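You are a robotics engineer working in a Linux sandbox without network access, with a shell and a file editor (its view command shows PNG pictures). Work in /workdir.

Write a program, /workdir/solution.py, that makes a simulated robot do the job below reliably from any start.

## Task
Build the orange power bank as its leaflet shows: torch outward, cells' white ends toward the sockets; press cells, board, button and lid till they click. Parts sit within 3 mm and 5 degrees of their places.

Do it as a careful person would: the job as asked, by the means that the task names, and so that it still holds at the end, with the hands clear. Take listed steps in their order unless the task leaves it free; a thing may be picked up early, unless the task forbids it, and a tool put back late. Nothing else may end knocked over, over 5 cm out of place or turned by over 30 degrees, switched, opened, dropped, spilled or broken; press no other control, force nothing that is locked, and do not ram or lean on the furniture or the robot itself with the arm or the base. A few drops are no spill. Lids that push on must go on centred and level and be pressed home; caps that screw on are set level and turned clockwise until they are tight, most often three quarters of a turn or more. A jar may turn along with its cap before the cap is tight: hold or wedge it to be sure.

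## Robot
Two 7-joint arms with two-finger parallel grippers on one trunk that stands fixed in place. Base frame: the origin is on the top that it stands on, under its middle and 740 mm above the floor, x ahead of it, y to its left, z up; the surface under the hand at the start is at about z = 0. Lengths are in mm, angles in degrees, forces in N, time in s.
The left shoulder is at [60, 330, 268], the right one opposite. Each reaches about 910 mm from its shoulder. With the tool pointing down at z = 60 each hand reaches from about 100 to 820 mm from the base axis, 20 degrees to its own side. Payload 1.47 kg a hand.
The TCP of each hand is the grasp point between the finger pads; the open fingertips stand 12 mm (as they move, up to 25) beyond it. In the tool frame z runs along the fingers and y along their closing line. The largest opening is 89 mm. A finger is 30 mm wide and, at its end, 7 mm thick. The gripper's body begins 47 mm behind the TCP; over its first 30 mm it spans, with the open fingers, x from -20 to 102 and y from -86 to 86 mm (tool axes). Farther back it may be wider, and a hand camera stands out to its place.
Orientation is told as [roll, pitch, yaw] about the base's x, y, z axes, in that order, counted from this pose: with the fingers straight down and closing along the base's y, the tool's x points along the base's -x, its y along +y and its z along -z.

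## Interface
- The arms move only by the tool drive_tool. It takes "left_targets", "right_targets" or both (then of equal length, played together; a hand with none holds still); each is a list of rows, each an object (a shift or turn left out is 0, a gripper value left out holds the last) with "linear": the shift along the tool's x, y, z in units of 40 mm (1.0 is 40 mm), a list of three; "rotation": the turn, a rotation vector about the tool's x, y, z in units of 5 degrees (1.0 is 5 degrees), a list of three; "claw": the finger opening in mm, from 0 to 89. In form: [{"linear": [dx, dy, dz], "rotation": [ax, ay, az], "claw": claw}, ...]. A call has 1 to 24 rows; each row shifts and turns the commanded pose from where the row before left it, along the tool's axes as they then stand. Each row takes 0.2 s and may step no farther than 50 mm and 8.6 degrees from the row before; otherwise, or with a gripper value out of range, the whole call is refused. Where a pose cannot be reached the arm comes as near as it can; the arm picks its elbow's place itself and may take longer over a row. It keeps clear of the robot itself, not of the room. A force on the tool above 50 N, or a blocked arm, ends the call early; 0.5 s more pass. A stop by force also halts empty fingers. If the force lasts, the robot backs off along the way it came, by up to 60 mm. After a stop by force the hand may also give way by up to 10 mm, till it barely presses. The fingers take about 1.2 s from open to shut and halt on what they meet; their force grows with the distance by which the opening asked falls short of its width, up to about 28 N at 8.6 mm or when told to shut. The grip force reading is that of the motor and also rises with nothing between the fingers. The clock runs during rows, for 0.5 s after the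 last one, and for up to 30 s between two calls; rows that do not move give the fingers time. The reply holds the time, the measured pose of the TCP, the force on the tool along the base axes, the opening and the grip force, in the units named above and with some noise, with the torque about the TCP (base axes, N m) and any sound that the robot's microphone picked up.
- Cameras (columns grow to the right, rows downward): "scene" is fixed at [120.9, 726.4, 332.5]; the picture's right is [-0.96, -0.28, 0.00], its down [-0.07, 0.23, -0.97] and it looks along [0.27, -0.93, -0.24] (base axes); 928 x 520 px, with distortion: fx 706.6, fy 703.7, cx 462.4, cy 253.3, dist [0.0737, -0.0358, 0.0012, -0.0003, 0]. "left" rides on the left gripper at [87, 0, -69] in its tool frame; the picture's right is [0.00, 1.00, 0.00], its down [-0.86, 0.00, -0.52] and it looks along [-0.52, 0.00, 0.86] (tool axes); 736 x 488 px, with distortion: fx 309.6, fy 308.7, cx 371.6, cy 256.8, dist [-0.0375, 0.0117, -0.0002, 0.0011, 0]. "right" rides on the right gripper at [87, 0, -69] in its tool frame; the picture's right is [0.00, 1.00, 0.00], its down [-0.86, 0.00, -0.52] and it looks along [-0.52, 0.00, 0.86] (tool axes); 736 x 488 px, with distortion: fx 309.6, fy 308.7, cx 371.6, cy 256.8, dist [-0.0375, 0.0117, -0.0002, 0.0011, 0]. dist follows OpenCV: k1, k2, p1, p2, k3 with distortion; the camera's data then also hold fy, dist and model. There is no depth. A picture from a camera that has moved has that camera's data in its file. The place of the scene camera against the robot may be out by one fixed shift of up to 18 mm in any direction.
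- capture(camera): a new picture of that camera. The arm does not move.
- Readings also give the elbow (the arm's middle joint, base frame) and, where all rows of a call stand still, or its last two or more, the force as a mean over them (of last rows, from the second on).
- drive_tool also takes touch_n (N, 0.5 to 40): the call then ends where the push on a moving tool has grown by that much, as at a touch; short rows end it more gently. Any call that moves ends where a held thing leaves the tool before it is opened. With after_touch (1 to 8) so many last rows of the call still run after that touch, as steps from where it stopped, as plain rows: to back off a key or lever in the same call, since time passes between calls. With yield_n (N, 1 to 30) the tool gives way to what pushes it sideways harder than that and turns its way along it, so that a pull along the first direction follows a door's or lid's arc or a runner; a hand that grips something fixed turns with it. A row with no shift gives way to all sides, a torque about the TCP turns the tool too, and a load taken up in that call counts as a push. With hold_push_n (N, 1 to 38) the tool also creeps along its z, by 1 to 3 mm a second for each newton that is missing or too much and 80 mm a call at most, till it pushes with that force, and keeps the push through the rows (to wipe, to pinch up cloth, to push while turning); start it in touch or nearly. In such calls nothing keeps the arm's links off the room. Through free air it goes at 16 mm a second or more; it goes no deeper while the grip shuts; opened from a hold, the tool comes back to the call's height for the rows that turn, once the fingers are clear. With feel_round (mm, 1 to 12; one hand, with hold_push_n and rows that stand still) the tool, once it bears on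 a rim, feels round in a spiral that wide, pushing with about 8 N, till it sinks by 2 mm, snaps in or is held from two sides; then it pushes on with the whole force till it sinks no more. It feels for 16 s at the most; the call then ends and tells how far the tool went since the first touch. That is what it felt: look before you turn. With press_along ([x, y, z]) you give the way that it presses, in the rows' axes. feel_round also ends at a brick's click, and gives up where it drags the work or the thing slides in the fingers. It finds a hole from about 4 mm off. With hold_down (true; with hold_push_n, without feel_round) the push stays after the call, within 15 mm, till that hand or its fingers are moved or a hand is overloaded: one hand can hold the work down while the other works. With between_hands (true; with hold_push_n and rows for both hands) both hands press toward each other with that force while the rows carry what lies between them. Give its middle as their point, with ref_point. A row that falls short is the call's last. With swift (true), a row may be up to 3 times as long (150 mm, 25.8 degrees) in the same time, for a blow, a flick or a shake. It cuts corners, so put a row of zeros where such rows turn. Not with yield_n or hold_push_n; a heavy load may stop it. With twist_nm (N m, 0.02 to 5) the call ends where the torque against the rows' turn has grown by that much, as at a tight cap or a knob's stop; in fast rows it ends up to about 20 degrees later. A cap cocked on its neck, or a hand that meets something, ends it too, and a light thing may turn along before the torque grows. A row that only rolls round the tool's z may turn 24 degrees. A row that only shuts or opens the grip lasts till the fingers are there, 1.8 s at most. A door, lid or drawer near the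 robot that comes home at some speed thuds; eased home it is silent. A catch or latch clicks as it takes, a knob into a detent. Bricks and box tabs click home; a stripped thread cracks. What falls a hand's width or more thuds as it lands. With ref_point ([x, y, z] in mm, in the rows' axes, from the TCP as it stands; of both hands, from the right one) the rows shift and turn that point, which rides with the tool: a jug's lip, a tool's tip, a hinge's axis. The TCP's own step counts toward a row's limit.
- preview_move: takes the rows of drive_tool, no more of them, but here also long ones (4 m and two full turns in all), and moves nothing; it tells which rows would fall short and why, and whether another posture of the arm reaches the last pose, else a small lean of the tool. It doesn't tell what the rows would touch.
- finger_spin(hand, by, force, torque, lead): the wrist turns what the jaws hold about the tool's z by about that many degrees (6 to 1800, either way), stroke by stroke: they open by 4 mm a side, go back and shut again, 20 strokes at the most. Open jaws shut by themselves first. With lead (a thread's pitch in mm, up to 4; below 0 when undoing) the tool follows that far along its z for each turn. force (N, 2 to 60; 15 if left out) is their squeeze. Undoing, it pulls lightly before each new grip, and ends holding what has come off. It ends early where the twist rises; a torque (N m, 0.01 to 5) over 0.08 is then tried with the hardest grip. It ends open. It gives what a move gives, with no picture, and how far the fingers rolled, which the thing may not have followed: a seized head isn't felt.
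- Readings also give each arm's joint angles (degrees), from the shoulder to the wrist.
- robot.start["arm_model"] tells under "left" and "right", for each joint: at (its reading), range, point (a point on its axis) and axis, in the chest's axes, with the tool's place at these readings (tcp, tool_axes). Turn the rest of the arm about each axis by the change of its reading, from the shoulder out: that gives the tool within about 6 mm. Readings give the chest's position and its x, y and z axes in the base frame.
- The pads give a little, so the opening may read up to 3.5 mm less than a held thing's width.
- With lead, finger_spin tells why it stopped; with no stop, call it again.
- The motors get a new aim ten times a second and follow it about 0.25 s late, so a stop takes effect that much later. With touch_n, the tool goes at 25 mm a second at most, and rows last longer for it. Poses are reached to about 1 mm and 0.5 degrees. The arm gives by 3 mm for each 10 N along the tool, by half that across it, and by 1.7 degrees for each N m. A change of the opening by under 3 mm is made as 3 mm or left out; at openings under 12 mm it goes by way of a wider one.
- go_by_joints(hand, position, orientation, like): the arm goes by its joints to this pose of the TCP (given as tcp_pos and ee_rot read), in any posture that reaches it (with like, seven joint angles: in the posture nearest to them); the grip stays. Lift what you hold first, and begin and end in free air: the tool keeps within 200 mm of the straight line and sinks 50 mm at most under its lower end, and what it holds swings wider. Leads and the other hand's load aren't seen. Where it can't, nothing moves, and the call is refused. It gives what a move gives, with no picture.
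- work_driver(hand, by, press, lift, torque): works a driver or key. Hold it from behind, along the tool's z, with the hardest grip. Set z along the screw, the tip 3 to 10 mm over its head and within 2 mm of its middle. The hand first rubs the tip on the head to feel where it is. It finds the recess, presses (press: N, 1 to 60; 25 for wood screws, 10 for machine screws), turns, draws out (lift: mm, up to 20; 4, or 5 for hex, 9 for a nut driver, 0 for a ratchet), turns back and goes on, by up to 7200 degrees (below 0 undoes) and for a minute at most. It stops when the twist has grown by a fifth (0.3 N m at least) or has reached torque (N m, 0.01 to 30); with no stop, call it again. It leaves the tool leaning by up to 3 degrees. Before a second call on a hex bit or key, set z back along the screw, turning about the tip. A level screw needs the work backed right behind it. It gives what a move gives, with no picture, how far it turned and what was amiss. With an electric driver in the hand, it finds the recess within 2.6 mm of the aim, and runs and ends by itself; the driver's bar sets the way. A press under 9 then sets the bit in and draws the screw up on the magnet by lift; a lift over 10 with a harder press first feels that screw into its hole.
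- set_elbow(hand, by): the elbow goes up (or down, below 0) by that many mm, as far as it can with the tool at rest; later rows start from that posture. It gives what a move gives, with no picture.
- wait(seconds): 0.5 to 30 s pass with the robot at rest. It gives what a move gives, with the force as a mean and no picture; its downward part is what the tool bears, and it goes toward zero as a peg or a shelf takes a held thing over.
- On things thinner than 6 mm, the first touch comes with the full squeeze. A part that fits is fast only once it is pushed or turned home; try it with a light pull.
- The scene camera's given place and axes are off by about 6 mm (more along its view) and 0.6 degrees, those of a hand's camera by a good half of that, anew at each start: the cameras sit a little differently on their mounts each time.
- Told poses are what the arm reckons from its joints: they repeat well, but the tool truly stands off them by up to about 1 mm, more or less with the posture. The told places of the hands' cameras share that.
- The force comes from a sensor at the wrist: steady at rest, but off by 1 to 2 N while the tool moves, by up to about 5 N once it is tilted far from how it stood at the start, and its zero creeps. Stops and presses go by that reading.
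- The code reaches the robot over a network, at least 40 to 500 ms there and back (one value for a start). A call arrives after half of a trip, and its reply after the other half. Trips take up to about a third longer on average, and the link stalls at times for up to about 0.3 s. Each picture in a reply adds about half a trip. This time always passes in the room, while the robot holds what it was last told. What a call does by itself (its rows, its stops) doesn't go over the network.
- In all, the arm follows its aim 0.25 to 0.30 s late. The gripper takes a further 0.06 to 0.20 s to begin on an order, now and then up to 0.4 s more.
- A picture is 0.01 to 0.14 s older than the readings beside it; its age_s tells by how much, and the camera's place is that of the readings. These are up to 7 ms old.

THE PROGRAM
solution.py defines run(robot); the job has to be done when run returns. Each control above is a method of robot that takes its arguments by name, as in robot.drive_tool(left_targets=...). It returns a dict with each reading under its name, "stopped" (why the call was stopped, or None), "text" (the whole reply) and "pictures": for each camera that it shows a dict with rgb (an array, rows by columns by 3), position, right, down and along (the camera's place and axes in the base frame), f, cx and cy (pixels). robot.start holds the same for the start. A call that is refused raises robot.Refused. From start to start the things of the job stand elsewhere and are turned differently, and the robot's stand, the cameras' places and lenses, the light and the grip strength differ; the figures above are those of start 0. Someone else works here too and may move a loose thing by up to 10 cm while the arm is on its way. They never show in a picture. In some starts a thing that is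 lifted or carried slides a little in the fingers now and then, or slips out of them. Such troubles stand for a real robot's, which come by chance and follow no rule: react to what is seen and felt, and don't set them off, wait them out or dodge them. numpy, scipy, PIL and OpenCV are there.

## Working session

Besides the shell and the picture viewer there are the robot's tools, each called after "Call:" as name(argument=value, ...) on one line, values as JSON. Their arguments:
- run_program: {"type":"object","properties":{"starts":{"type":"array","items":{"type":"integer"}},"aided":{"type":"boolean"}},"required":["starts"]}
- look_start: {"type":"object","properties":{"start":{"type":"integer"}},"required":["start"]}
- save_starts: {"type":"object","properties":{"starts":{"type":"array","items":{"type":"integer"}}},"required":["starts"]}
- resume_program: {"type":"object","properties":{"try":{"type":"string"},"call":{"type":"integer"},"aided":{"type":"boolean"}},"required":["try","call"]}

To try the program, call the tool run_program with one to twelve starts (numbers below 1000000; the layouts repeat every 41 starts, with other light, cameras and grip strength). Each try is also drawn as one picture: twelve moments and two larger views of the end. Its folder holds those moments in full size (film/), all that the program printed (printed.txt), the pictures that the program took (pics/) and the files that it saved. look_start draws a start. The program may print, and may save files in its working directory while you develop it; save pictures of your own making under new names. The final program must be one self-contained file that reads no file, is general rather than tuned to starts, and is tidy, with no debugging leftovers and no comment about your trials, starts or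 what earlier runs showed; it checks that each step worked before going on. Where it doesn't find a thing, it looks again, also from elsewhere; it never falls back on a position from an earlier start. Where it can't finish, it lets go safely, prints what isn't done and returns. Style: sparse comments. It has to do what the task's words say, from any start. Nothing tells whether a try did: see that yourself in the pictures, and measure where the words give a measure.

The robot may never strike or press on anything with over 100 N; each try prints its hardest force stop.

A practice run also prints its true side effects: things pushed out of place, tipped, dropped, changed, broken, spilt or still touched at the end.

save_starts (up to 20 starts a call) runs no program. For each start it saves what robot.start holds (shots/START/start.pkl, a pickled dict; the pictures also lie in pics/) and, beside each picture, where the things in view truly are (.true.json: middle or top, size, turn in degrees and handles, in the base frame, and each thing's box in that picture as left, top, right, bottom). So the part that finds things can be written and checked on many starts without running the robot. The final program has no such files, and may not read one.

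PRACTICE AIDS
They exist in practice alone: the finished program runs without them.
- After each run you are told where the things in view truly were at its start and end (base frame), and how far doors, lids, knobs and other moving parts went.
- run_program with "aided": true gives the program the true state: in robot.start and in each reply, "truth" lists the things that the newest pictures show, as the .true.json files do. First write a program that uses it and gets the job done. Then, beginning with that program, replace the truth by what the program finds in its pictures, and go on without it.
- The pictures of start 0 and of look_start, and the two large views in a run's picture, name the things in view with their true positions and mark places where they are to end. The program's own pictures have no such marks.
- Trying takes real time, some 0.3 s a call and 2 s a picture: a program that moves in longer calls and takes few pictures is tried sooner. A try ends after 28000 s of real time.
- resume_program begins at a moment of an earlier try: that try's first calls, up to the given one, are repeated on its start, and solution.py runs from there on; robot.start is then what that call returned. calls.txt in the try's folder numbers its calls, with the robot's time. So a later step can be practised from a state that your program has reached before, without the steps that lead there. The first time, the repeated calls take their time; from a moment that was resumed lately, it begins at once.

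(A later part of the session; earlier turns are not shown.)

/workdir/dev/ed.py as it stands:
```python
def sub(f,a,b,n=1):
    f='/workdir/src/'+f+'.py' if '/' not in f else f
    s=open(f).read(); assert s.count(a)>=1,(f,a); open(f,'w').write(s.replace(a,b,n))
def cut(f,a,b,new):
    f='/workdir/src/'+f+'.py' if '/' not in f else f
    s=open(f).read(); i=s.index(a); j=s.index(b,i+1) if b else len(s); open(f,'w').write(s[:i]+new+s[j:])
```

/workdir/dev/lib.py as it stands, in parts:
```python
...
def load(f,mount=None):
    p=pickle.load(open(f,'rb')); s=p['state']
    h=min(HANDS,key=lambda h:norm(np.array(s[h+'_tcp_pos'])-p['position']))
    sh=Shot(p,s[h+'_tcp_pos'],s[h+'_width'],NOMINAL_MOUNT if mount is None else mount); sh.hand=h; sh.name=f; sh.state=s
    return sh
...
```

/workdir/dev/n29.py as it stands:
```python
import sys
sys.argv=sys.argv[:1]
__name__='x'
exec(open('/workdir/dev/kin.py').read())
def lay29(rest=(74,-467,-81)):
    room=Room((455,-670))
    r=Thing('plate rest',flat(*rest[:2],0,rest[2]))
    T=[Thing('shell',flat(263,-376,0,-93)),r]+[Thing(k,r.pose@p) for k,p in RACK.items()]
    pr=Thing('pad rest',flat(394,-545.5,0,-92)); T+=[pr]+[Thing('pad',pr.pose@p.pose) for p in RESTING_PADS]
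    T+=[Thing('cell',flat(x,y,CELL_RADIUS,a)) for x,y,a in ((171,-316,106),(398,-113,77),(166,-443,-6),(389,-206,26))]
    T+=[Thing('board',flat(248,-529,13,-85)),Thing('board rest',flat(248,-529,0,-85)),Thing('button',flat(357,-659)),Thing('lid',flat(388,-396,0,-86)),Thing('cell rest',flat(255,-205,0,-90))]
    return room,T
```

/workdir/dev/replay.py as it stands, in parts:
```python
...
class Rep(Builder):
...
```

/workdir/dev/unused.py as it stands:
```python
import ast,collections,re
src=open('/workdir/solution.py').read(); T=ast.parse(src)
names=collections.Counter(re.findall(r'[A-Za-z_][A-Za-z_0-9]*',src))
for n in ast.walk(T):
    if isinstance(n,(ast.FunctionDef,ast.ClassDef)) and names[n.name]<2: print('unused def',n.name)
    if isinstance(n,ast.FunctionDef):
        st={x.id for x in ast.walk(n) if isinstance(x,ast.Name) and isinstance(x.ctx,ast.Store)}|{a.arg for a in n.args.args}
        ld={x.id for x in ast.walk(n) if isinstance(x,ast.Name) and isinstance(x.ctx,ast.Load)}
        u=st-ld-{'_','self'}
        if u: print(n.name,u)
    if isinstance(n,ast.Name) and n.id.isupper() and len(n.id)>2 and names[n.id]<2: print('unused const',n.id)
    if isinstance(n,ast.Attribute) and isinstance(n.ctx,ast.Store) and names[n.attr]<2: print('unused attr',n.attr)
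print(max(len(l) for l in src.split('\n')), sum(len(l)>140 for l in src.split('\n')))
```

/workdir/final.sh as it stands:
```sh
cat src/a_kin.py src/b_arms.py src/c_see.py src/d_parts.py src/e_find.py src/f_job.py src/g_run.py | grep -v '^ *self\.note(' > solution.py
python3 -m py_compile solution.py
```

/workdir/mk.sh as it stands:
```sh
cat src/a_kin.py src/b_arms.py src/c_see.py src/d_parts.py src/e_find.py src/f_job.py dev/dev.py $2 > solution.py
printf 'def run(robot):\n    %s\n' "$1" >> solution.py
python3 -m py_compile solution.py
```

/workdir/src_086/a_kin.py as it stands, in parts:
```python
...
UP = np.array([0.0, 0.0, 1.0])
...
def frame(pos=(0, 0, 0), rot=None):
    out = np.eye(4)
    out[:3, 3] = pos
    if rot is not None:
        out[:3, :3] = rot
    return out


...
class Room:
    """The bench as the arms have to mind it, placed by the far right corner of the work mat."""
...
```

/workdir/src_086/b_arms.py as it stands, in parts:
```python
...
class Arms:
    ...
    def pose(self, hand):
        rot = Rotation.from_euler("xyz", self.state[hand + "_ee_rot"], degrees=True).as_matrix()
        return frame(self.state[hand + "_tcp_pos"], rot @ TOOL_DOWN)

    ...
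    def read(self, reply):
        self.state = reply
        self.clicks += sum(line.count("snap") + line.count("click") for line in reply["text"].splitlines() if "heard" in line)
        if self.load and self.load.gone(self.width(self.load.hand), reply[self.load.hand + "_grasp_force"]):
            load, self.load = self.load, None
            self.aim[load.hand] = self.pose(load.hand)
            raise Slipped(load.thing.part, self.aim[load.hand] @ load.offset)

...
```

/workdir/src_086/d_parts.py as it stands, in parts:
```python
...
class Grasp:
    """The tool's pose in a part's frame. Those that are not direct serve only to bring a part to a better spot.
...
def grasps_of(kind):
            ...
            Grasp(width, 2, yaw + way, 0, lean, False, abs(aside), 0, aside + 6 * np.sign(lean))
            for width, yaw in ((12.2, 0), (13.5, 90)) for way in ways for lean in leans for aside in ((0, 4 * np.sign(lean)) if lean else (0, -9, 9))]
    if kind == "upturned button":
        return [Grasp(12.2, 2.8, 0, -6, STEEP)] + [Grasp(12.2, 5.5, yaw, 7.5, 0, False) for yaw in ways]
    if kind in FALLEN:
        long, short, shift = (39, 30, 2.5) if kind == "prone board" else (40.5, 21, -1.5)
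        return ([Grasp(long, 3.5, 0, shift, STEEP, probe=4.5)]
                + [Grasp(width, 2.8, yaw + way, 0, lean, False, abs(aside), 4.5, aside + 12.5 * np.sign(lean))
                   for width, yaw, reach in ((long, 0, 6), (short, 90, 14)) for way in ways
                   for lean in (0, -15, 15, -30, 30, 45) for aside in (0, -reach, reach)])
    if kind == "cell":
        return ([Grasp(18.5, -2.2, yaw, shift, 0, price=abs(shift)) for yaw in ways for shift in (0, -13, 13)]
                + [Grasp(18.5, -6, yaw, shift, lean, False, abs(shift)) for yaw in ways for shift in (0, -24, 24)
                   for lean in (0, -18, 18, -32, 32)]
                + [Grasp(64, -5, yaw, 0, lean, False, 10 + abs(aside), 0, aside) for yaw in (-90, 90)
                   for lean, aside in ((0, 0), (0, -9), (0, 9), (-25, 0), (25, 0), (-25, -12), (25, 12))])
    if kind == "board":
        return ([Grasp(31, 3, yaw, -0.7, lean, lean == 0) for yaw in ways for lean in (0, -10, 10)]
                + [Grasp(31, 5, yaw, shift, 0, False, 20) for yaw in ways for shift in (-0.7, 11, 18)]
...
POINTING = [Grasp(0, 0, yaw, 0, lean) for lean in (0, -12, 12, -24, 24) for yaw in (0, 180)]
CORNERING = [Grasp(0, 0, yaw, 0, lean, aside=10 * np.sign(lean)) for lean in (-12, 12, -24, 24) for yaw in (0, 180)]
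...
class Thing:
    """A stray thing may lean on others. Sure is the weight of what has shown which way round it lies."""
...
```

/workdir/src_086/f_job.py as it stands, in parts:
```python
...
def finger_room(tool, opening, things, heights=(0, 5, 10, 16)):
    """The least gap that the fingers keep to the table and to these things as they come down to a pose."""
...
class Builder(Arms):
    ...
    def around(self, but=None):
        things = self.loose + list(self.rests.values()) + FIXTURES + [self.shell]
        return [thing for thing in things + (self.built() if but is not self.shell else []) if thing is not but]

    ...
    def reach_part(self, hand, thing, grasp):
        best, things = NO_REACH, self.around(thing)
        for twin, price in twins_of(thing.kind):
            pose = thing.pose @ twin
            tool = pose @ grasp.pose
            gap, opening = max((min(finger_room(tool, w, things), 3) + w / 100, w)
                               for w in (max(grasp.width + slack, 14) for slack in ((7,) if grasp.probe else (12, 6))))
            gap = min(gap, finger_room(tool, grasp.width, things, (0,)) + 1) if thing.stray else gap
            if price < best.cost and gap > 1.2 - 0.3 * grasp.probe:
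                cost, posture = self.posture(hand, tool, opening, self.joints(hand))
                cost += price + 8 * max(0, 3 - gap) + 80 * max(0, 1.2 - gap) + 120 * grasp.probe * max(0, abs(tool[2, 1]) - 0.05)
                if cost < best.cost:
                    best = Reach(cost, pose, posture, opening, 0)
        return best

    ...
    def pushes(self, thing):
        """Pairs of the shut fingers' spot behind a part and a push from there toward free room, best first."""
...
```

```bash
cd /workdir; sh mk.sh 'attempt(Dev(robot))'; cat > /tmp/r8.py <<'E'
exec(open('/workdir/dev/replay.py').read())
del Thing.among
M,c,shell,loose,rests=pickle.load(open('/tmp/s296.pkl','rb'))
B=Rep(); B.mount=M; B.room=Room(c); B.shell=Thing('shell',shell); B.loose=[Thing(*l) for l in loose]; B.rests={k:Thing(k,p) for k,p in rests.items()}
for i in range(2): B.fitted.append(Thing(*B.todo.pop(0)))
th=Thing('lying socket plate',pickle.load(open('/tmp/t296.pkl','rb'))[1],True); B.loose.append(th)
gs=grasps_of(th.kind)+[Grasp(21,2.8,90+way,0,lean,False,abs(a),4.5,a+12.5*np.sign(lean)) for way in (0,180) for lean in (0,-15,15) for a in (-23,23,-27,27)]
for g in gs:
    tool=th.pose@g.pose
    gap=finger_room(tool,g.width+7,B.around(th)); gap2=finger_room(tool,g.width,B.around(th),(0,))
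    if gap>-0.5:
        r=B.reach_part('left',th,g)
        print(g.width,g.direct,g.tips[:3,3],round(g.price),'gap %.1f %.1f'%(gap,gap2),'cost %.0f'%r.cost)
for start,push in B.pushes(th)[:40]:
    def fits(tool, push):
        way = [frame(part * push + UP) @ tool for part in (0, 0.5, 1)]
        return (all(finger_room(T, 0, B.around(th)) > 1 for T in way) , finger_room(way[0], 0, [th]) > 1
                    , min(finger_room(T, 0, [th], (0,)) for T in way) < 0)
    print(push,start[:3,3],sum(all(fits(start@g.pose,push)) for g in POINTING+CORNERING))
E
python3 /tmp/r8.py; sh final.sh
```

```text
40.5 False [0.  0.  2.8] 0 gap 0.9 0.9 cost 42
40.5 False [6.  0.  2.8] 6 gap 0.9 2.5 cost 42
40.5 False [-6.   0.   2.8] 6 gap 0.9 0.2 cost 45
40.5 False [12.5  0.   6. ] 24 gap 0.7 2.3 cost 44
40.5 False [18.5  0.   6. ] 30 gap 2.1 2.3 cost 28
40.5 False [6.5 0.  6. ] 30 gap 0.7 2.0 cost 45
40.5 False [-12.5   0.    6. ] 24 gap 1.2 2.0 cost 57
40.5 False [-6.5  0.   6. ] 30 gap 2.0 2.0 cost 58
40.5 False [-18.5   0.    6. ] 30 gap 1.1 0.8 cost 54
40.5 False [12.5  0.   9. ] 66 gap 0.9 1.7 cost 49
40.5 False [18.5  0.   9. ] 72 gap 1.7 1.7 cost 42
40.5 False [6.5 0.  9. ] 72 gap 0.0 1.9 cost 112
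40.5 False [-18.5   0.    9. ] 72 gap 0.0 0.0 cost inf
40.5 False [0.  0.  2.8] 0 gap 0.9 1.4 cost 83
40.5 False [-6.   0.   2.8] 6 gap 0.9 0.4 cost 75
40.5 False [ 6.  -0.   2.8] 6 gap 1.0 2.2 cost 91
40.5 False [-12.5   0.    6. ] 24 gap 0.8 1.9 cost 126
40.5 False [-18.5   0.    6. ] 30 gap 0.6 0.9 cost 128
40.5 False [-6.5  0.   6. ] 30 gap 1.6 1.7 cost inf
40.5 False [12.5 -0.   6. ] 24 gap 1.2 2.6 cost 44
40.5 False [ 6.5 -0.   6. ] 30 gap 1.0 2.4 cost 41
40.5 False [18.5 -0.   6. ] 30 gap 1.8 2.6 cost 44
40.5 False [-18.5   0.    9. ] 72 gap 0.1 0.4 cost inf
40.5 False [12.5 -0.   9. ] 66 gap 0.6 2.2 cost 52
40.5 False [ 6.5 -0.   9. ] 72 gap 0.6 2.0 cost 53
40.5 False [18.5 -0.   9. ] 72 gap 2.1 2.2 cost 28
40.5 False [12.5 -0.  11.6] 126 gap 1.0 1.5 cost 38
40.5 False [ 6.5 -0.  11.6] 132 gap -0.3 1.7 cost 132
40.5 False [18.5 -0.  11.6] 132 gap 1.8 1.5 cost 31
21 False [0.  0.  2.8] 0 gap -0.4 0.4 cost 151
21 False [ 0.  14.   2.8] 14 gap -0.4 0.7 cost 149
21 False [ -0.  -14.    2.8] 14 gap -0.2 0.0 cost 139
21 False [ 0.  12.5  6. ] 24 gap -0.4 0.7 cost inf
21 False [ 0.  26.5  6. ] 38 gap 1.4 0.3 cost 54
21 False [-0.  -1.5  6. ] 38 gap -0.4 0.9 cost 179
21 False [ -0.  -12.5   6. ] 24 gap -0.0 0.2 cost 111
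21 False [0.  1.5 6. ] 38 gap 0.2 0.9 cost 92
21 False [ -0.  -26.5   6. ] 38 gap -0.3 1.4 cost 138
21 False [ 0.  12.5  9. ] 66 gap -0.2 0.6 cost 159
21 False [ 0.  26.5  9. ] 80 gap 1.2 0.4 cost 61
21 False [-0.  -1.5  9. ] 80 gap -0.1 0.6 cost 158
21 False [ -0.  -12.5   9. ] 66 gap -0.2 0.1 cost 147
21 False [0.  1.5 9. ] 80 gap 0.7 0.6 cost 65
21 False [ -0.  -26.5   9. ] 80 gap -0.4 1.1 cost 156
21 False [ -0.  -12.5  11.6] 126 gap -0.1 0.5 cost 212
21 False [ 0.   1.5 11.6] 140 gap 1.0 0.5 cost inf
21 False [ -0.  -26.5  11.6] 140 gap -0.3 0.8 cost 181
21 False [0.  0.  2.8] 0 gap -0.5 0.6 cost inf
21 False [ -0.  -14.    2.8] 14 gap -0.3 0.3 cost 146
21 False [ 0.  14.   2.8] 14 gap -0.2 0.6 cost 129
21 False [ -0.  -12.5   6. ] 24 gap -0.3 0.1 cost 129
21 False [ -0.  -26.5   6. ] 38 gap -0.4 1.1 cost 143
21 False [0.  1.5 6. ] 38 gap -0.0 0.8 cost 104
21 False [ 0.  12.5  6. ] 24 gap -0.4 0.6 cost 177
21 False [-0.  -1.5  6. ] 38 gap -0.2 1.5 cost 160
21 False [ 0.  26.5  6. ] 38 gap 1.5 0.4 cost 54
21 False [ -0.  -12.5   9. ] 66 gap -0.4 0.3 cost 144
21 False [ -0.  -26.5   9. ] 80 gap -0.4 0.7 cost 145
21 False [0.  1.5 9. ] 80 gap 0.4 0.8 cost 74
21 False [ 0.  12.5  9. ] 66 gap -0.2 0.6 cost 155
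21 False [-0.  -1.5  9. ] 80 gap -0.5 1.0 cost inf
21 False [ 0.  26.5  9. ] 80 gap 0.8 0.4 cost 66
21 False [ 0.  12.5 11.6] 126 gap -0.4 0.1 cost 163
21 False [-0.  -1.5 11.6] 140 gap -0.5 0.4 cost inf
21 False [ 0.  26.5 11.6] 140 gap 0.8 0.8 cost 60
21 False [ 0.  23.   2.8] 23 gap 0.6 0.4 cost 56
21 False [ -0.  -23.    2.8] 23 gap -0.1 -0.3 cost 144
21 False [ 0.  27.   2.8] 27 gap 1.6 0.7 cost 27
21 False [ -0.  -27.    2.8] 27 gap -0.4 -0.3 cost 168
21 False [ 0.  35.5  6. ] 47 gap 3.7 3.5 cost 39
21 False [ -0.  -10.5   6. ] 47 gap -0.1 0.8 cost 153
21 False [ 0.  39.5  6. ] 51 gap 4.7 4.6 cost 38
21 False [ -0.  -14.5   6. ] 51 gap -0.1 -0.1 cost 155
21 False [ 0.  10.5  6. ] 47 gap 2.1 1.5 cost 18
21 False [ -0.  -35.5   6. ] 47 gap 0.6 1.3 cost 61
21 False [ 0.  14.5  6. ] 51 gap 2.6 2.4 cost 15
21 False [ -0.  -39.5   6. ] 51 gap 0.5 0.3 cost 67
21 False [ -0.  -23.    2.8] 23 gap -0.1 0.0 cost 132
21 False [ 0.  23.   2.8] 23 gap 0.3 0.1 cost 83
21 False [ -0.  -27.    2.8] 27 gap -0.5 -0.3 cost inf
21 False [ 0.  27.   2.8] 27 gap 2.2 1.0 cost 20
21 False [ -0.  -35.5   6. ] 47 gap 0.5 1.1 cost 65
21 False [ 0.  10.5  6. ] 47 gap 1.8 1.8 cost 17
21 False [ -0.  -39.5   6. ] 51 gap 0.3 0.2 cost 86
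21 False [ 0.  14.5  6. ] 51 gap 2.7 2.8 cost 10
21 False [ -0.  -10.5   6. ] 47 gap -0.1 1.4 cost 157
21 False [ 0.  35.5  6. ] 47 gap 4.1 3.9 cost 40
21 False [ -0.  -14.5   6. ] 51 gap 0.0 0.3 cost 142
21 False [ 0.  39.5  6. ] 51 gap 4.8 5.3 cost 39
[-10.9 -53.9   0. ] [163.4 -47.2  10.1] 0
[-11.6 -57.8   0. ] [165.4 -37.4  10.1] 5
```

```bash
cd /workdir; cat > /tmp/e2.py <<'E'
exec(open('/workdir/dev/ed.py').read())
sub('f_job','''                cost += price + 8 * max(0, 3 - gap) + 80 * max(0, 1.2 - gap) + 120 * grasp.probe * max(0, abs(tool[2, 1]) - 0.05)''',
'''                cost += price + 8 * max(0, 3 - gap) + 80 * max(0, 1.2 + 0.2 * grasp.probe - gap)
                cost += 120 * grasp.probe * max(0, abs(tool[2, 1]) - 0.05)''')
sub('d_parts','''                   for width, yaw, reach in ((long, 0, 6), (short, 90, 14)) for way in ways
                   for lean in (0, -15, 15, -30, 30, 45) for aside in (0, -reach, reach)])''',
'''                   for width, yaw, reach in ((long, 0, 6), (short, 90, 14)) for way in ways
                   for lean in (0, -15, 15, -30, 30, 45) for aside in (0, -reach, reach)]
                + [Grasp(short, 2.8, yaw, 0, 0, False, 30, 4.5, aside) for yaw in (-90, 90) for aside in (-26, 26)])''')
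E
python3 /tmp/e2.py; head -30 dev/drop.py; cat dev/reg.py | head -30; sh final.sh; python3 dev/unused.py
```

```text
"""Kinematic test: a part has fallen somewhere on a real layout."""
import sys
ARGS=sys.argv[1:]
exec(open('/workdir/dev/n29.py').read())
def real(i):
    if i>=len(LAY): return lay29()
    c,L=LAY[sorted(LAY)[i]]; return Room(c),[Thing(k,p) for k,p in L if k not in('mast','arm base')]
def trial(seed,verbose=False):
    r=np.random.default_rng(seed); li=int(r.integers(0,len(LAY)+3)); room,T=real(li); B=Sim(room,T); B.verbose=verbose; t0=time.process_time()
    if B.lacking(): return
    if not B.is_handy(B.shell.pose) or rear_of(B.shell,B.shell.pose)<70: B.shift_shell(needed=not B.is_handy(B.shell.pose))
    B.events=[]
    k=int(r.choice([0,1,2,3,4,5,6,7,7,8,8,9,10,11]))
    for kind,seat in STEPS[:k]:
        B.loose.remove([t for t in B.loose if t.kind==kind][0]); B.fitted.append(Thing(*B.todo.pop(0)))
    part=STEPS[k][0]; old=[t for t in B.loose if t.kind==part][0]; B.loose.remove(old)
    kinds=[f for f in FALLEN if FALLEN[f].part==part]+[part]*(part not in SLOTS); kind=kinds[r.integers(len(kinds))]
    seat=B.shell.pose@STEPS[k][1]
    for _ in range(3000):
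        u=np.clip(r.uniform(-.2,1.3),0,1); p=(1-u)*old.pose[:2,3]+u*seat[:2,3]+r.normal(0,45 if part in('cell','button') else 25,2)
        th=Thing(kind,flat(*p,RESTING.get(kind,0),r.uniform(0,360)),True); P=apply(th.pose,th.shape.points)
        if P[:,0].max()<room.front+12 and P[:,0].min()>20 and P[:,1].min()>room.wall+5 and all(o.shape.distance(apply(inv(o.pose),P)).min()>0.3 for o in B.around()): break
    else: return
    near=sorted((round(float(o.shape.distance(apply(inv(o.pose),P)).min())),o.kind) for o in B.around())[:2]
    B.loose.append(th); B.lost[part]=th.pose; p0=th.pose; B.stale=False; B.order_lanes=lambda:None
    sh=B.shove
    def fake(thing):
        done=sh(thing)
        if done: thing.pose=B.lost[thing.part]; B.events.append('shove')
        return done
"""First survey of unaided runs, searched again."""
import sys
ARGS=sys.argv[1:]
exec(open('/workdir/dev/replay.py').read())
del Thing.among
import io,contextlib
for run in ARGS:
    ns=sorted(int(f.split('/')[-1].split('_')[0]) for f in glob.glob('/workdir/runs/%s/pics/*.png'%run))
    ns=[n for n in ns if n>4][:16]; P=[(n,)+pic(run,n)[1:] for n in ns]; M={}; shots=[]; i=0
    with contextlib.redirect_stdout(io.StringIO()):
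        while i<len(P):
            n,t,h=P[i]
            if t[2]<150: break
            if h not in M: M[h]=mount_of(run,ns[i:i+3]); i+=3; continue
            shots.append(shot_of(run,n,0,M[h]).among(FIXTURES,2.)); i+=1
        B=Rep(); B.mount=M; c=np.array(mat_corner(shots))-[5,0]; B.room=Room(c); t=time.process_time()
        C=Chart(shots,B.room); B.shell=find_shell(C,None,[]); B.take_stock(C,False)
    print(run,len(shots),c,'%.0fs'%(time.process_time()-t),dict(B.lacking()),' '.join('%s(%d,%d,%d)'%(t.kind[:2],*(5*np.round(t.pose[:2,3]/5)),10*round(wrap(yaw_of(t.pose),180 if t.kind in('pad','cell rest','pad rest') else 1 if t.kind=='button' else 360)/10)) for t in sorted(B.around(),key=lambda t:(t.kind,t.pose[0,3]+t.pose[1,3]*.37)) if t not in FIXTURES),flush=True)
unused def run
150 11
```

Call:
run_program(starts=[296])

```text
start 296: the program ran to its end; ended at 1016 s after 654 calls; force stops 0; side effects: none; picture: runs/087_start296/film.png
truly, at the start (base frame, mm): orange bank shell middle [143.0, -123.0, 6.0], turned 152.0 degrees; white torch plate middle [174.0, -254.0, 15.0], turned -96.0 degrees; blue contact plate middle [170.0, -291.0, 15.0], turned -96.0 degrees; grey foam pad middle [366.0, -303.0, 15.0], turned -86.0 degrees; grey foam pad middle [428.0, -299.0, 15.0], turned -86.0 degrees; green battery cell middle [218.0, 59.0, 13.0], turned -76.0 degrees; green battery cell middle [383.0, 82.0, 9.0], turned 22.0 degrees; green battery cell middle [289.0, 148.0, 9.0], turned -151.0 degrees; green battery cell middle [120.0, 114.0, 9.0], turned 7.0 degrees; red power board middle [259.0, -244.0, 17.0], turned -74.0 degrees; yellow push button middle [284.0, -67.0, 7.0], turned 21.0 degrees; orange bank lid middle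 [389.0, -119.0, 7.0], turned -94.0 degrees; leaflet middle [568.0, -130.0, 133.0], turned -91.0 degrees; foam pad rest middle [397.0, -301.0, 7.0], turned -86.0 degrees; white cell rest middle [258.0, 29.0, 3.0], turned -86.0 degrees; power board rest middle [259.0, -243.0, 7.0], turned -74.0 degrees
truly, at the end (base frame, mm): orange bank shell middle [223.0, -101.0, 6.0], turned 153.0 degrees; red power board middle [160.0, -69.0, 14.0], turned 153.0 degrees; yellow push button middle [167.0, -72.0, 21.0], turned -17.0 degrees; orange bank lid middle [223.0, -101.0, 20.0], turned 153.0 degrees; leaflet middle [569.0, 450.0, 133.0], turned -90.0 degrees; purple back cover middle [275.0, 450.0, 35.0], turned -90.0 degrees; clamped phone middle [279.0, 450.0, 19.0], turned -90.0 degrees; red scrap tray middle [330.0, 605.0, 10.0], turned -90.0 degrees; port board rest middle [215.0, 585.0, 7.0], turned -90.0 degrees
The power bank is built.
```

```bash
cd /workdir; cmp solution.py runs/087_start296/solution.py && echo same; wc -l runs/087_start296/calls.txt; cat dev/last.py; python3 dev/last.py 087_start296
```

```text
same
652 runs/087_start296/calls.txt
import sys,glob,cv2,numpy as np
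rows=[]
for run in sys.argv[1:]:
    fs=[f for f in sorted(glob.glob('/workdir/runs/%s/pics/*.png'%run),key=lambda f:int(f.split('/')[-1].split('_')[0])) if 'scene' not in f]
    ims=[]
    for f in (fs[-8],fs[-5],fs[-4],fs[-1]):
        im=cv2.resize(cv2.imread(f),(390,259),interpolation=cv2.INTER_AREA); cv2.putText(im,run[4:]+' '+f.split('/')[-1][:-4],(3,13),0,.45,(0,255,255)); ims.append(im)
    rows.append(np.hstack(ims))
cv2.imwrite('/tmp/a.png',np.vstack(rows))
```

View /workdir/runs/087_start296/film.png

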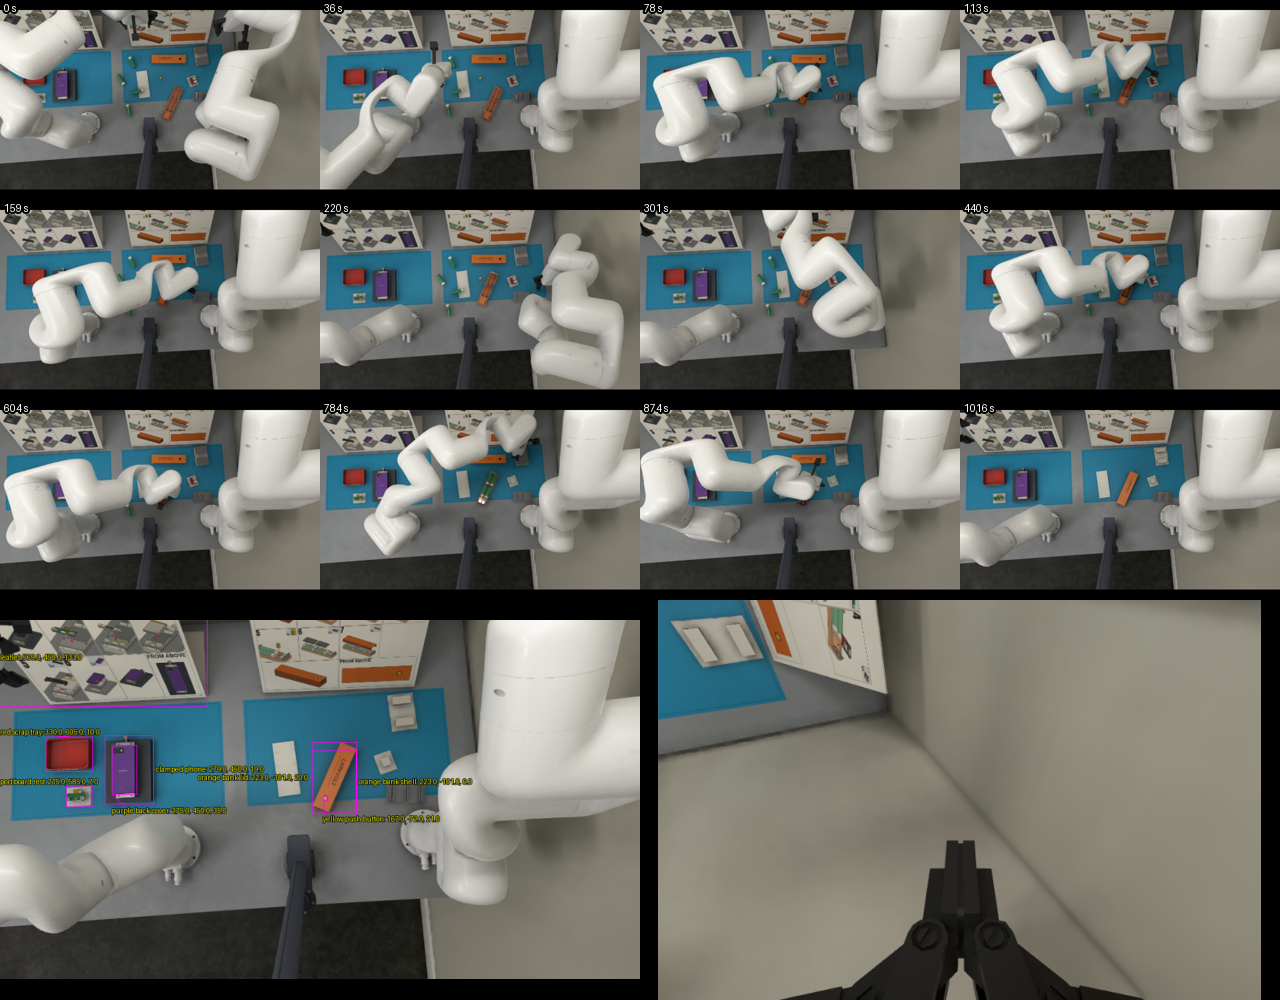

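Call:
run_program(starts=[35,36,37,38,39,40,301,302,303,304])

```text
start 35: the program ran to its end; ended at 770 s after 555 calls; force stops 0; side effects: none; picture: runs/088_start35/film.png
truly, at the start (base frame, mm): orange bank shell middle [333.0, -119.0, 6.0], turned -88.0 degrees; white torch plate middle [125.0, -163.0, 15.0], turned -83.0 degrees; blue contact plate middle [129.0, -201.0, 15.0], turned -83.0 degrees; black socket plate middle [134.0, -238.0, 15.0], turned -83.0 degrees; grey foam pad middle [304.0, -411.0, 15.0], turned -58.0 degrees; grey foam pad middle [357.0, -378.0, 15.0], turned -58.0 degrees; green battery cell middle [165.0, -15.0, 9.0], turned 94.0 degrees; green battery cell middle [232.0, -297.0, 9.0], turned 97.0 degrees; green battery cell middle [343.0, 129.0, 9.0], turned -159.0 degrees; green battery cell middle [248.0, -114.0, 9.0], turned -93.0 degrees; red power board middle [410.0, -280.0, 17.0], turned -69.0 degrees; yellow push button middle [271.0, -207.0, 7.0], turned -145.0 degrees; orange bank lid middle [432.0, -122.0, 7.0], turned 75.0 degrees; foam pad rest middle [331.0, -395.0, 7.0], turned -58.0 degrees; leaflet middle [619.0, -130.0, 133.0], turned -90.0 degrees; power board rest middle [410.0, -279.0, 7.0], turned -69.0 degrees
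truly, at the end (base frame, mm): orange bank shell middle [329.0, -121.0, 6.0], turned -88.0 degrees; yellow push button middle [332.0, -184.0, 21.0], turned -115.0 degrees; orange bank lid middle [329.0, -121.0, 20.0], turned -88.0 degrees; leaflet middle [619.0, 450.0, 133.0], turned -90.0 degrees
The power bank is built.

start 36: the program ran to its end; ended at 981 s after 638 calls; force stops 0; side effects: none; picture: runs/088_start36/film.png
truly, at the start (base frame, mm): orange bank shell middle [237.0, -232.0, 6.0], turned -1.0 degrees; white torch plate middle [184.0, -321.0, 15.0], turned -77.0 degrees; blue contact plate middle [193.0, -358.0, 15.0], turned -77.0 degrees; black socket plate middle [201.0, -395.0, 15.0], turned -77.0 degrees; grey foam pad middle [363.0, -420.0, 15.0], turned -80.0 degrees; grey foam pad middle [424.0, -410.0, 15.0], turned -80.0 degrees; green battery cell middle [160.0, -62.0, 9.0], turned -38.0 degrees; green battery cell middle [259.0, 21.0, 13.0], turned -82.0 degrees; green battery cell middle [276.0, -91.0, 9.0], turned -12.0 degrees; green battery cell middle [333.0, -159.0, 9.0], turned -176.0 degrees; red power board middle [329.0, -321.0, 17.0], turned -113.0 degrees; yellow push button middle [281.0, -427.0, 7.0], turned -104.0 degrees; orange bank lid middle [436.0, -246.0, 7.0], turned -77.0 degrees; grey plate rest middle [193.0, -358.0, 5.0], turned -77.0 degrees; power board rest middle [329.0, -320.0, 7.0], turned -113.0 degrees; leaflet middle [618.0, -208.0, 133.0], turned -91.0 degrees
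truly, at the end (base frame, mm): orange bank shell middle [239.0, -224.0, 6.0], turned -1.0 degrees; red power board middle [310.0, -225.0, 14.0], turned 0.0 degrees; yellow push button middle [302.0, -225.0, 21.0], turned -74.0 degrees; orange bank lid middle [239.0, -224.0, 20.0], turned 0.0 degrees; leaflet middle [619.0, 400.0, 133.0], turned -90.0 degrees
The power bank is built.

start 37: the program ran to its end; ended at 982 s after 620 calls; force stops 0; side effects: none; picture: runs/088_start37/film.png
truly, at the start (base frame, mm): orange bank shell middle [243.0, -82.0, 6.0], turned -179.0 degrees; white torch plate middle [198.0, -171.0, 15.0], turned -92.0 degrees; blue contact plate middle [197.0, -209.0, 15.0], turned -92.0 degrees; black socket plate middle [196.0, -247.0, 15.0], turned -92.0 degrees; grey foam pad middle [450.0, -338.0, 15.0], turned -81.0 degrees; grey foam pad middle [511.0, -328.0, 15.0], turned -81.0 degrees; green battery cell middle [464.0, -87.0, 9.0], turned -91.0 degrees; green battery cell middle [163.0, 19.0, 9.0], turned 116.0 degrees; green battery cell middle [294.0, 50.0, 13.0], turned -180.0 degrees; green battery cell middle [381.0, 155.0, 9.0], turned -133.0 degrees; red power board middle [278.0, -228.0, 17.0], turned -61.0 degrees; yellow push button middle [325.0, -441.0, 7.0], turned -174.0 degrees; orange bank lid middle [400.0, -120.0, 7.0], turned -94.0 degrees; foam pad rest middle [480.0, -333.0, 7.0], turned -81.0 degrees; leaflet middle [617.0, -47.0, 133.0], turned -88.0 degrees; white cell rest middle [305.0, 45.0, 3.0], turned -90.0 degrees
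truly, at the end (base frame, mm): orange bank shell middle [241.0, -79.0, 6.0], turned -179.0 degrees; white torch plate middle [332.0, -77.0, 14.0], turned -179.0 degrees; blue contact plate middle [257.0, -78.0, 14.0], turned -179.0 degrees; black socket plate middle [150.0, -80.0, 14.0], turned -179.0 degrees; grey foam pad middle [296.0, -78.0, 23.0], turned 1.0 degrees; green battery cell middle [295.0, -89.0, 12.0], turned -179.0 degrees; green battery cell middle [222.0, -90.0, 12.0], turned -179.0 degrees; green battery cell middle [294.0, -67.0, 12.0], turned -179.0 degrees; green battery cell middle [222.0, -68.0, 12.0], turned -179.0 degrees; red power board middle [170.0, -80.0, 14.0], turned -179.0 degrees; yellow push button middle [178.0, -80.0, 21.0], turned 142.0 degrees; orange bank lid middle [241.0, -79.0, 20.0], turned -179.0 degrees; purple back cover middle [325.0, 450.0, 35.0], turned -90.0 degrees; leaflet middle [619.0, 450.0, 133.0], turned -90.0 degrees; clamped phone middle [329.0, 450.0, 19.0], turned -90.0 degrees; red scrap tray middle [380.0, 605.0, 10.0], turned -90.0 degrees
The power bank is built.

start 38: the program ran to its end; ended at 795 s after 577 calls; force stops 0; side effects: none; picture: runs/088_start38/film.png
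truly, at the start (base frame, mm): orange bank shell middle [315.0, -324.0, 6.0], turned -87.0 degrees; white torch plate middle [166.0, -419.0, 15.0], turned -93.0 degrees; blue contact plate middle [164.0, -457.0, 15.0], turned -93.0 degrees; black socket plate middle [162.0, -495.0, 15.0], turned -93.0 degrees; grey foam pad middle [419.0, -536.0, 15.0], turned -95.0 degrees; grey foam pad middle [481.0, -541.0, 15.0], turned -95.0 degrees; green battery cell middle [352.0, -61.0, 9.0], turned -39.0 degrees; green battery cell middle [428.0, -392.0, 9.0], turned 39.0 degrees; green battery cell middle [219.0, -282.0, 9.0], turned 3.0 degrees; green battery cell middle [379.0, -242.0, 9.0], turned 113.0 degrees; red power board middle [246.0, -494.0, 17.0], turned -102.0 degrees; yellow push button middle [235.0, -359.0, 7.0], turned -67.0 degrees; orange bank lid middle [457.0, -239.0, 7.0], turned 92.0 degrees; power board rest middle [246.0, -494.0, 7.0], turned -102.0 degrees; grey plate rest middle [164.0, -457.0, 5.0], turned -93.0 degrees; white cell rest middle [305.0, -155.0, 3.0], turned -90.0 degrees
truly, at the end (base frame, mm): orange bank shell middle [315.0, -328.0, 6.0], turned -87.0 degrees; red power board middle [319.0, -399.0, 14.0], turned -86.0 degrees; yellow push button middle [318.0, -390.0, 21.0], turned -36.0 degrees; orange bank lid middle [315.0, -328.0, 20.0], turned -87.0 degrees; port board rest middle [265.0, 385.0, 7.0], turned -90.0 degrees; leaflet middle [619.0, 250.0, 133.0], turned -90.0 degrees
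The power bank is built.

start 39: the program ran to its end; ended at 342 s after 191 calls; force stops 0; side effects: none; picture: runs/088_start39/film.png
truly, at the start (base frame, mm): orange bank shell middle [365.0, -425.0, 6.0], turned -2.0 degrees; white torch plate middle [271.0, -279.0, 15.0], turned -94.0 degrees; blue contact plate middle [268.0, -317.0, 15.0], turned -94.0 degrees; black socket plate middle [266.0, -355.0, 15.0], turned -94.0 degrees; grey foam pad middle [416.0, -329.0, 15.0], turned -100.0 degrees; grey foam pad middle [477.0, -340.0, 15.0], turned -100.0 degrees; green battery cell middle [155.0, -187.0, 9.0], turned -126.0 degrees; green battery cell middle [316.0, 70.0, 15.0], turned -40.0 degrees; green battery cell middle [449.0, 109.0, 9.0], turned 56.0 degrees; green battery cell middle [157.0, -103.0, 9.0], turned 120.0 degrees; red power board middle [466.0, -223.0, 17.0], turned -87.0 degrees; yellow push button middle [462.0, -115.0, 7.0], turned -148.0 degrees; orange bank lid middle [326.0, -128.0, 7.0], turned 164.0 degrees; grey plate rest middle [268.0, -317.0, 5.0], turned -94.0 degrees; foam pad rest middle [446.0, -334.0, 7.0], turned -100.0 degrees; leaflet middle [619.0, -130.0, 133.0], turned -90.0 degrees
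truly, at the end (base frame, mm): orange bank shell middle [369.0, -425.0, 6.0], turned -2.0 degrees; white torch plate middle [278.0, -422.0, 14.0], turned -2.0 degrees; blue contact plate middle [352.0, -425.0, 14.0], turned -2.0 degrees; black socket plate middle [459.0, -428.0, 14.0], turned -2.0 degrees; grey foam pad middle [416.0, -329.0, 15.0], turned -100.0 degrees; grey foam pad middle [477.0, -340.0, 15.0], turned -100.0 degrees; green battery cell middle [155.0, -187.0, 9.0], turned -126.0 degrees; green battery cell middle [315.0, -435.0, 12.0], turned -2.0 degrees; green battery cell middle [449.0, 109.0, 9.0], turned 56.0 degrees; green battery cell middle [157.0, -103.0, 9.0], turned 120.0 degrees; red power board middle [466.0, -223.0, 17.0], turned -87.0 degrees; yellow push button middle [462.0, -115.0, 7.0], turned -148.0 degrees; orange bank lid middle [326.0, -128.0, 7.0], turned 164.0 degrees; leaflet middle [619.0, 450.0, 133.0], turned -90.0 degrees
Not finished: no hand reaches the spot to be pressed. Still to do: fit the cell, fit the cell, fit the cell, fit the cell, fit the board, fit the button, fit the pad, fit the pad, fit the lid, settle the plates.

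start 40: the program ran to its end; ended at 968 s after 691 calls; force stops 0; side effects: none; picture: runs/088_start40/film.png
truly, at the start (base frame, mm): orange bank shell middle [194.0, -241.0, 6.0], turned 178.0 degrees; grey foam pad middle [279.0, -533.0, 15.0], turned -104.0 degrees; grey foam pad middle [339.0, -548.0, 15.0], turned -104.0 degrees; green battery cell middle [292.0, -69.0, 13.0], turned 21.0 degrees; green battery cell middle [121.0, -64.0, 9.0], turned -12.0 degrees; green battery cell middle [213.0, -180.0, 9.0], turned 164.0 degrees; green battery cell middle [387.0, -320.0, 9.0], turned -37.0 degrees; red power board middle [248.0, -408.0, 17.0], turned -97.0 degrees; yellow push button middle [343.0, -222.0, 7.0], turned -52.0 degrees; orange bank lid middle [412.0, -144.0, 7.0], turned -84.0 degrees; foam pad rest middle [309.0, -540.0, 7.0], turned -104.0 degrees; leaflet middle [570.0, -248.0, 133.0], turned -90.0 degrees; power board rest middle [248.0, -407.0, 7.0], turned -97.0 degrees; white cell rest middle [261.0, -71.0, 3.0], turned -70.0 degrees; leaflet middle [569.0, 300.0, 133.0], turned -90.0 degrees; purple back cover middle [275.0, 300.0, 35.0], turned -90.0 degrees
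truly, at the end (base frame, mm): orange bank shell middle [229.0, -239.0, 6.0], turned 162.0 degrees; white torch plate middle [315.0, -268.0, 14.0], turned 162.0 degrees; black socket plate middle [143.0, -211.0, 14.0], turned 162.0 degrees; red power board middle [161.0, -217.0, 14.0], turned 162.0 degrees; yellow push button middle [169.0, -219.0, 21.0], turned -141.0 degrees; orange bank lid middle [229.0, -239.0, 20.0], turned 162.0 degrees; red scrap tray middle [330.0, 455.0, 10.0], turned -90.0 degrees; leaflet middle [569.0, 300.0, 133.0], turned -90.0 degrees; purple back cover middle [275.0, 300.0, 35.0], turned -90.0 degrees; clamped phone middle [279.0, 300.0, 19.0], turned -90.0 degrees
The power bank is built.

start 301: the program ran to its end; ended at 819 s after 537 calls; force stops 0; side effects: none; picture: runs/088_start301/film.png
truly, at the start (base frame, mm): orange bank shell middle [302.0, -113.0, 6.0], turned -81.0 degrees; white torch plate middle [275.0, -258.0, 15.0], turned -92.0 degrees; blue contact plate middle [274.0, -296.0, 15.0], turned -92.0 degrees; black socket plate middle [273.0, -333.0, 15.0], turned -92.0 degrees; grey foam pad middle [410.0, -319.0, 15.0], turned -91.0 degrees; grey foam pad middle [472.0, -320.0, 15.0], turned -91.0 degrees; green battery cell middle [121.0, 38.0, 9.0], turned -146.0 degrees; green battery cell middle [443.0, -26.0, 9.0], turned 30.0 degrees; green battery cell middle [456.0, -162.0, 9.0], turned -53.0 degrees; green battery cell middle [130.0, -151.0, 9.0], turned 63.0 degrees; red power board middle [345.0, -281.0, 17.0], turned -90.0 degrees; yellow push button middle [236.0, -187.0, 7.0], turned 153.0 degrees; orange bank lid middle [313.0, 145.0, 7.0], turned -7.0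 degrees; grey plate rest middle [274.0, -296.0, 5.0], turned -92.0 degrees; power board rest middle [345.0, -280.0, 7.0], turned -90.0 degrees; foam pad rest middle [441.0, -319.0, 7.0], turned -91.0 degrees
truly, at the end (base frame, mm): orange bank shell middle [304.0, -118.0, 6.0], turned -80.0 degrees; white torch plate middle [289.0, -29.0, 14.0], turned -80.0 degrees; blue contact plate middle [301.0, -102.0, 14.0], turned -80.0 degrees; grey foam pad middle [295.0, -65.0, 23.0], turned 100.0 degrees; green battery cell middle [318.0, -135.0, 12.0], turned -80.0 degrees; green battery cell middle [306.0, -64.0, 12.0], turned -80.0 degrees; green battery cell middle [284.0, -67.0, 12.0], turned -81.0 degrees; green battery cell middle [296.0, -139.0, 12.0], turned -80.0 degrees; yellow push button middle [314.0, -180.0, 21.0], turned 167.0 degrees; orange bank lid middle [304.0, -118.0, 20.0], turned -80.0 degrees; purple back cover middle [325.0, 450.0, 35.0], turned -90.0 degrees; leaflet middle [619.0, 450.0, 133.0], turned -90.0 degrees; clamped phone middle [329.0, 450.0, 19.0], turned -90.0 degrees; red scrap tray middle [380.0, 605.0, 10.0], turned -90.0 degrees; port board rest middle [265.0, 585.0, 7.0], turned -90.0 degrees
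The power bank is built.

start 302: the program ran to its end; ended at 836 s after 570 calls; force stops 0; side effects: none; picture: runs/088_start302/film.png
truly, at the start (base frame, mm): orange bank shell middle [125.0, -138.0, 6.0], turned -100.0 degrees; white torch plate middle [241.0, -241.0, 15.0], turned -90.0 degrees; blue contact plate middle [241.0, -279.0, 15.0], turned -90.0 degrees; black socket plate middle [241.0, -317.0, 15.0], turned -90.0 degrees; grey foam pad middle [324.0, -378.0, 15.0], turned -107.0 degrees; grey foam pad middle [384.0, -396.0, 15.0], turned -107.0 degrees; green battery cell middle [201.0, -22.0, 9.0], turned 83.0 degrees; green battery cell middle [231.0, -166.0, 9.0], turned -116.0 degrees; green battery cell middle [303.0, 133.0, 9.0], turned -50.0 degrees; green battery cell middle [372.0, -154.0, 9.0], turned 55.0 degrees; red power board middle [428.0, -259.0, 17.0], turned -120.0 degrees; yellow push button middle [149.0, -258.0, 7.0], turned 1.0 degrees; orange bank lid middle [405.0, -41.0, 7.0], turned 5.0 degrees; foam pad rest middle [354.0, -387.0, 7.0], turned -107.0 degrees; leaflet middle [620.0, -115.0, 133.0], turned -92.0 degrees; grey plate rest middle [241.0, -279.0, 5.0], turned -90.0 degrees
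truly, at the end (base frame, mm): orange bank shell middle [144.0, -122.0, 6.0], turned -85.0 degrees; red power board middle [151.0, -193.0, 14.0], turned -84.0 degrees; yellow push button middle [150.0, -185.0, 21.0], turned -88.0 degrees; orange bank lid middle [144.0, -122.0, 20.0], turned -85.0 degrees; purple back cover middle [325.0, 450.0, 35.0], turned -90.0 degrees; leaflet middle [619.0, 450.0, 133.0], turned -90.0 degrees; clamped phone middle [329.0, 450.0, 19.0], turned -90.0 degrees
The power bank is built.

start 303: the program ran to its end; ended at 858 s after 607 calls; force stops 0; side effects: none; picture: runs/088_start303/film.png
truly, at the start (base frame, mm): orange bank shell middle [361.0, -339.0, 6.0], turned -100.0 degrees; white torch plate middle [147.0, -425.0, 15.0], turned -92.0 degrees; blue contact plate middle [145.0, -463.0, 15.0], turned -92.0 degrees; black socket plate middle [143.0, -501.0, 15.0], turned -92.0 degrees; grey foam pad middle [412.0, -515.0, 15.0], turned -94.0 degrees; grey foam pad middle [474.0, -519.0, 15.0], turned -94.0 degrees; green battery cell middle [271.0, -237.0, 9.0], turned -1.0 degrees; green battery cell middle [186.0, -354.0, 9.0], turned 31.0 degrees; green battery cell middle [163.0, -221.0, 9.0], turned -76.0 degrees; green battery cell middle [256.0, -60.0, 9.0], turned -26.0 degrees; red power board middle [237.0, -424.0, 17.0], turned -81.0 degrees; yellow push button middle [297.0, -549.0, 7.0], turned 133.0 degrees; orange bank lid middle [353.0, -626.0, 7.0], turned -12.0 degrees; white cell rest middle [305.0, -155.0, 3.0], turned -90.0 degrees; grey plate rest middle [145.0, -463.0, 5.0], turned -92.0 degrees; power board rest middle [237.0, -424.0, 7.0], turned -81.0 degrees
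truly, at the end (base frame, mm): orange bank shell middle [354.0, -342.0, 6.0], turned -102.0 degrees; white torch plate middle [373.0, -254.0, 14.0], turned -102.0 degrees; blue contact plate middle [358.0, -326.0, 14.0], turned -102.0 degrees; black socket plate middle [336.0, -431.0, 14.0], turned -102.0 degrees; grey foam pad middle [365.0, -291.0, 23.0], turned -102.0 degrees; grey foam pad middle [350.0, -362.0, 23.0], turned -102.0 degrees; green battery cell middle [355.0, -288.0, 12.0], turned -102.0 degrees; green battery cell middle [361.0, -363.0, 12.0], turned -102.0 degrees; green battery cell middle [340.0, -359.0, 12.0], turned -102.0 degrees; green battery cell middle [376.0, -292.0, 12.0], turned -102.0 degrees; red power board middle [340.0, -412.0, 14.0], turned -102.0 degrees; yellow push button middle [341.0, -404.0, 21.0], turned 180.0 degrees; orange bank lid middle [354.0, -342.0, 20.0], turned -102.0 degrees; red scrap tray middle [380.0, 405.0, 10.0], turned -90.0 degrees; port board rest middle [265.0, 385.0, 7.0], turned -90.0 degrees; purple back cover middle [325.0, 250.0, 35.0], turned -90.0 degrees
The power bank is built.

start 304: the program ran to its end; ended at 802 s after 549 calls; force stops 0; side effects: none; picture: runs/088_start304/film.png
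truly, at the start (base frame, mm): orange bank shell middle [358.0, -394.0, 6.0], turned -178.0 degrees; white torch plate middle [177.0, -440.0, 15.0], turned -103.0 degrees; blue contact plate middle [169.0, -477.0, 15.0], turned -103.0 degrees; black socket plate middle [160.0, -514.0, 15.0], turned -103.0 degrees; grey foam pad middle [434.0, -552.0, 15.0], turned -77.0 degrees; grey foam pad middle [494.0, -538.0, 15.0], turned -77.0 degrees; green battery cell middle [329.0, -238.0, 9.0], turned -150.0 degrees; green battery cell middle [329.0, -38.0, 9.0], turned 103.0 degrees; green battery cell middle [432.0, -76.0, 9.0], turned 162.0 degrees; green battery cell middle [201.0, -286.0, 9.0], turned -4.0 degrees; red power board middle [318.0, -511.0, 17.0], turned -88.0 degrees; yellow push button middle [488.0, -433.0, 7.0], turned 77.0 degrees; orange bank lid middle [449.0, -229.0, 7.0], turned -79.0 degrees; grey plate rest middle [169.0, -477.0, 5.0], turned -103.0 degrees; white cell rest middle [305.0, -155.0, 3.0], turned -90.0 degrees; power board rest middle [318.0, -510.0, 7.0], turned -88.0 degrees
truly, at the end (base frame, mm): orange bank shell middle [354.0, -393.0, 6.0], turned -179.0 degrees; white torch plate middle [445.0, -391.0, 14.0], turned -179.0 degrees; blue contact plate middle [371.0, -393.0, 14.0], turned -179.0 degrees; black socket plate middle [263.0, -394.0, 14.0], turned -179.0 degrees; grey foam pad middle [408.0, -392.0, 23.0], turned -179.0 degrees; grey foam pad middle [336.0, -393.0, 23.0], turned -179.0 degrees; green battery cell middle [407.0, -381.0, 12.0], turned -179.0 degrees; green battery cell middle [335.0, -404.0, 12.0], turned -179.0 degrees; green battery cell middle [408.0, -403.0, 12.0], turned -179.0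 degrees; green battery cell middle [335.0, -382.0, 12.0], turned -179.0 degrees; red power board middle [283.0, -394.0, 14.0], turned -178.0 degrees; yellow push button middle [291.0, -394.0, 21.0], turned 80.0 degrees; orange bank lid middle [354.0, -393.0, 20.0], turned -179.0 degrees; leaflet middle [619.0, 250.0, 133.0], turned -90.0 degrees
The power bank is built.
```

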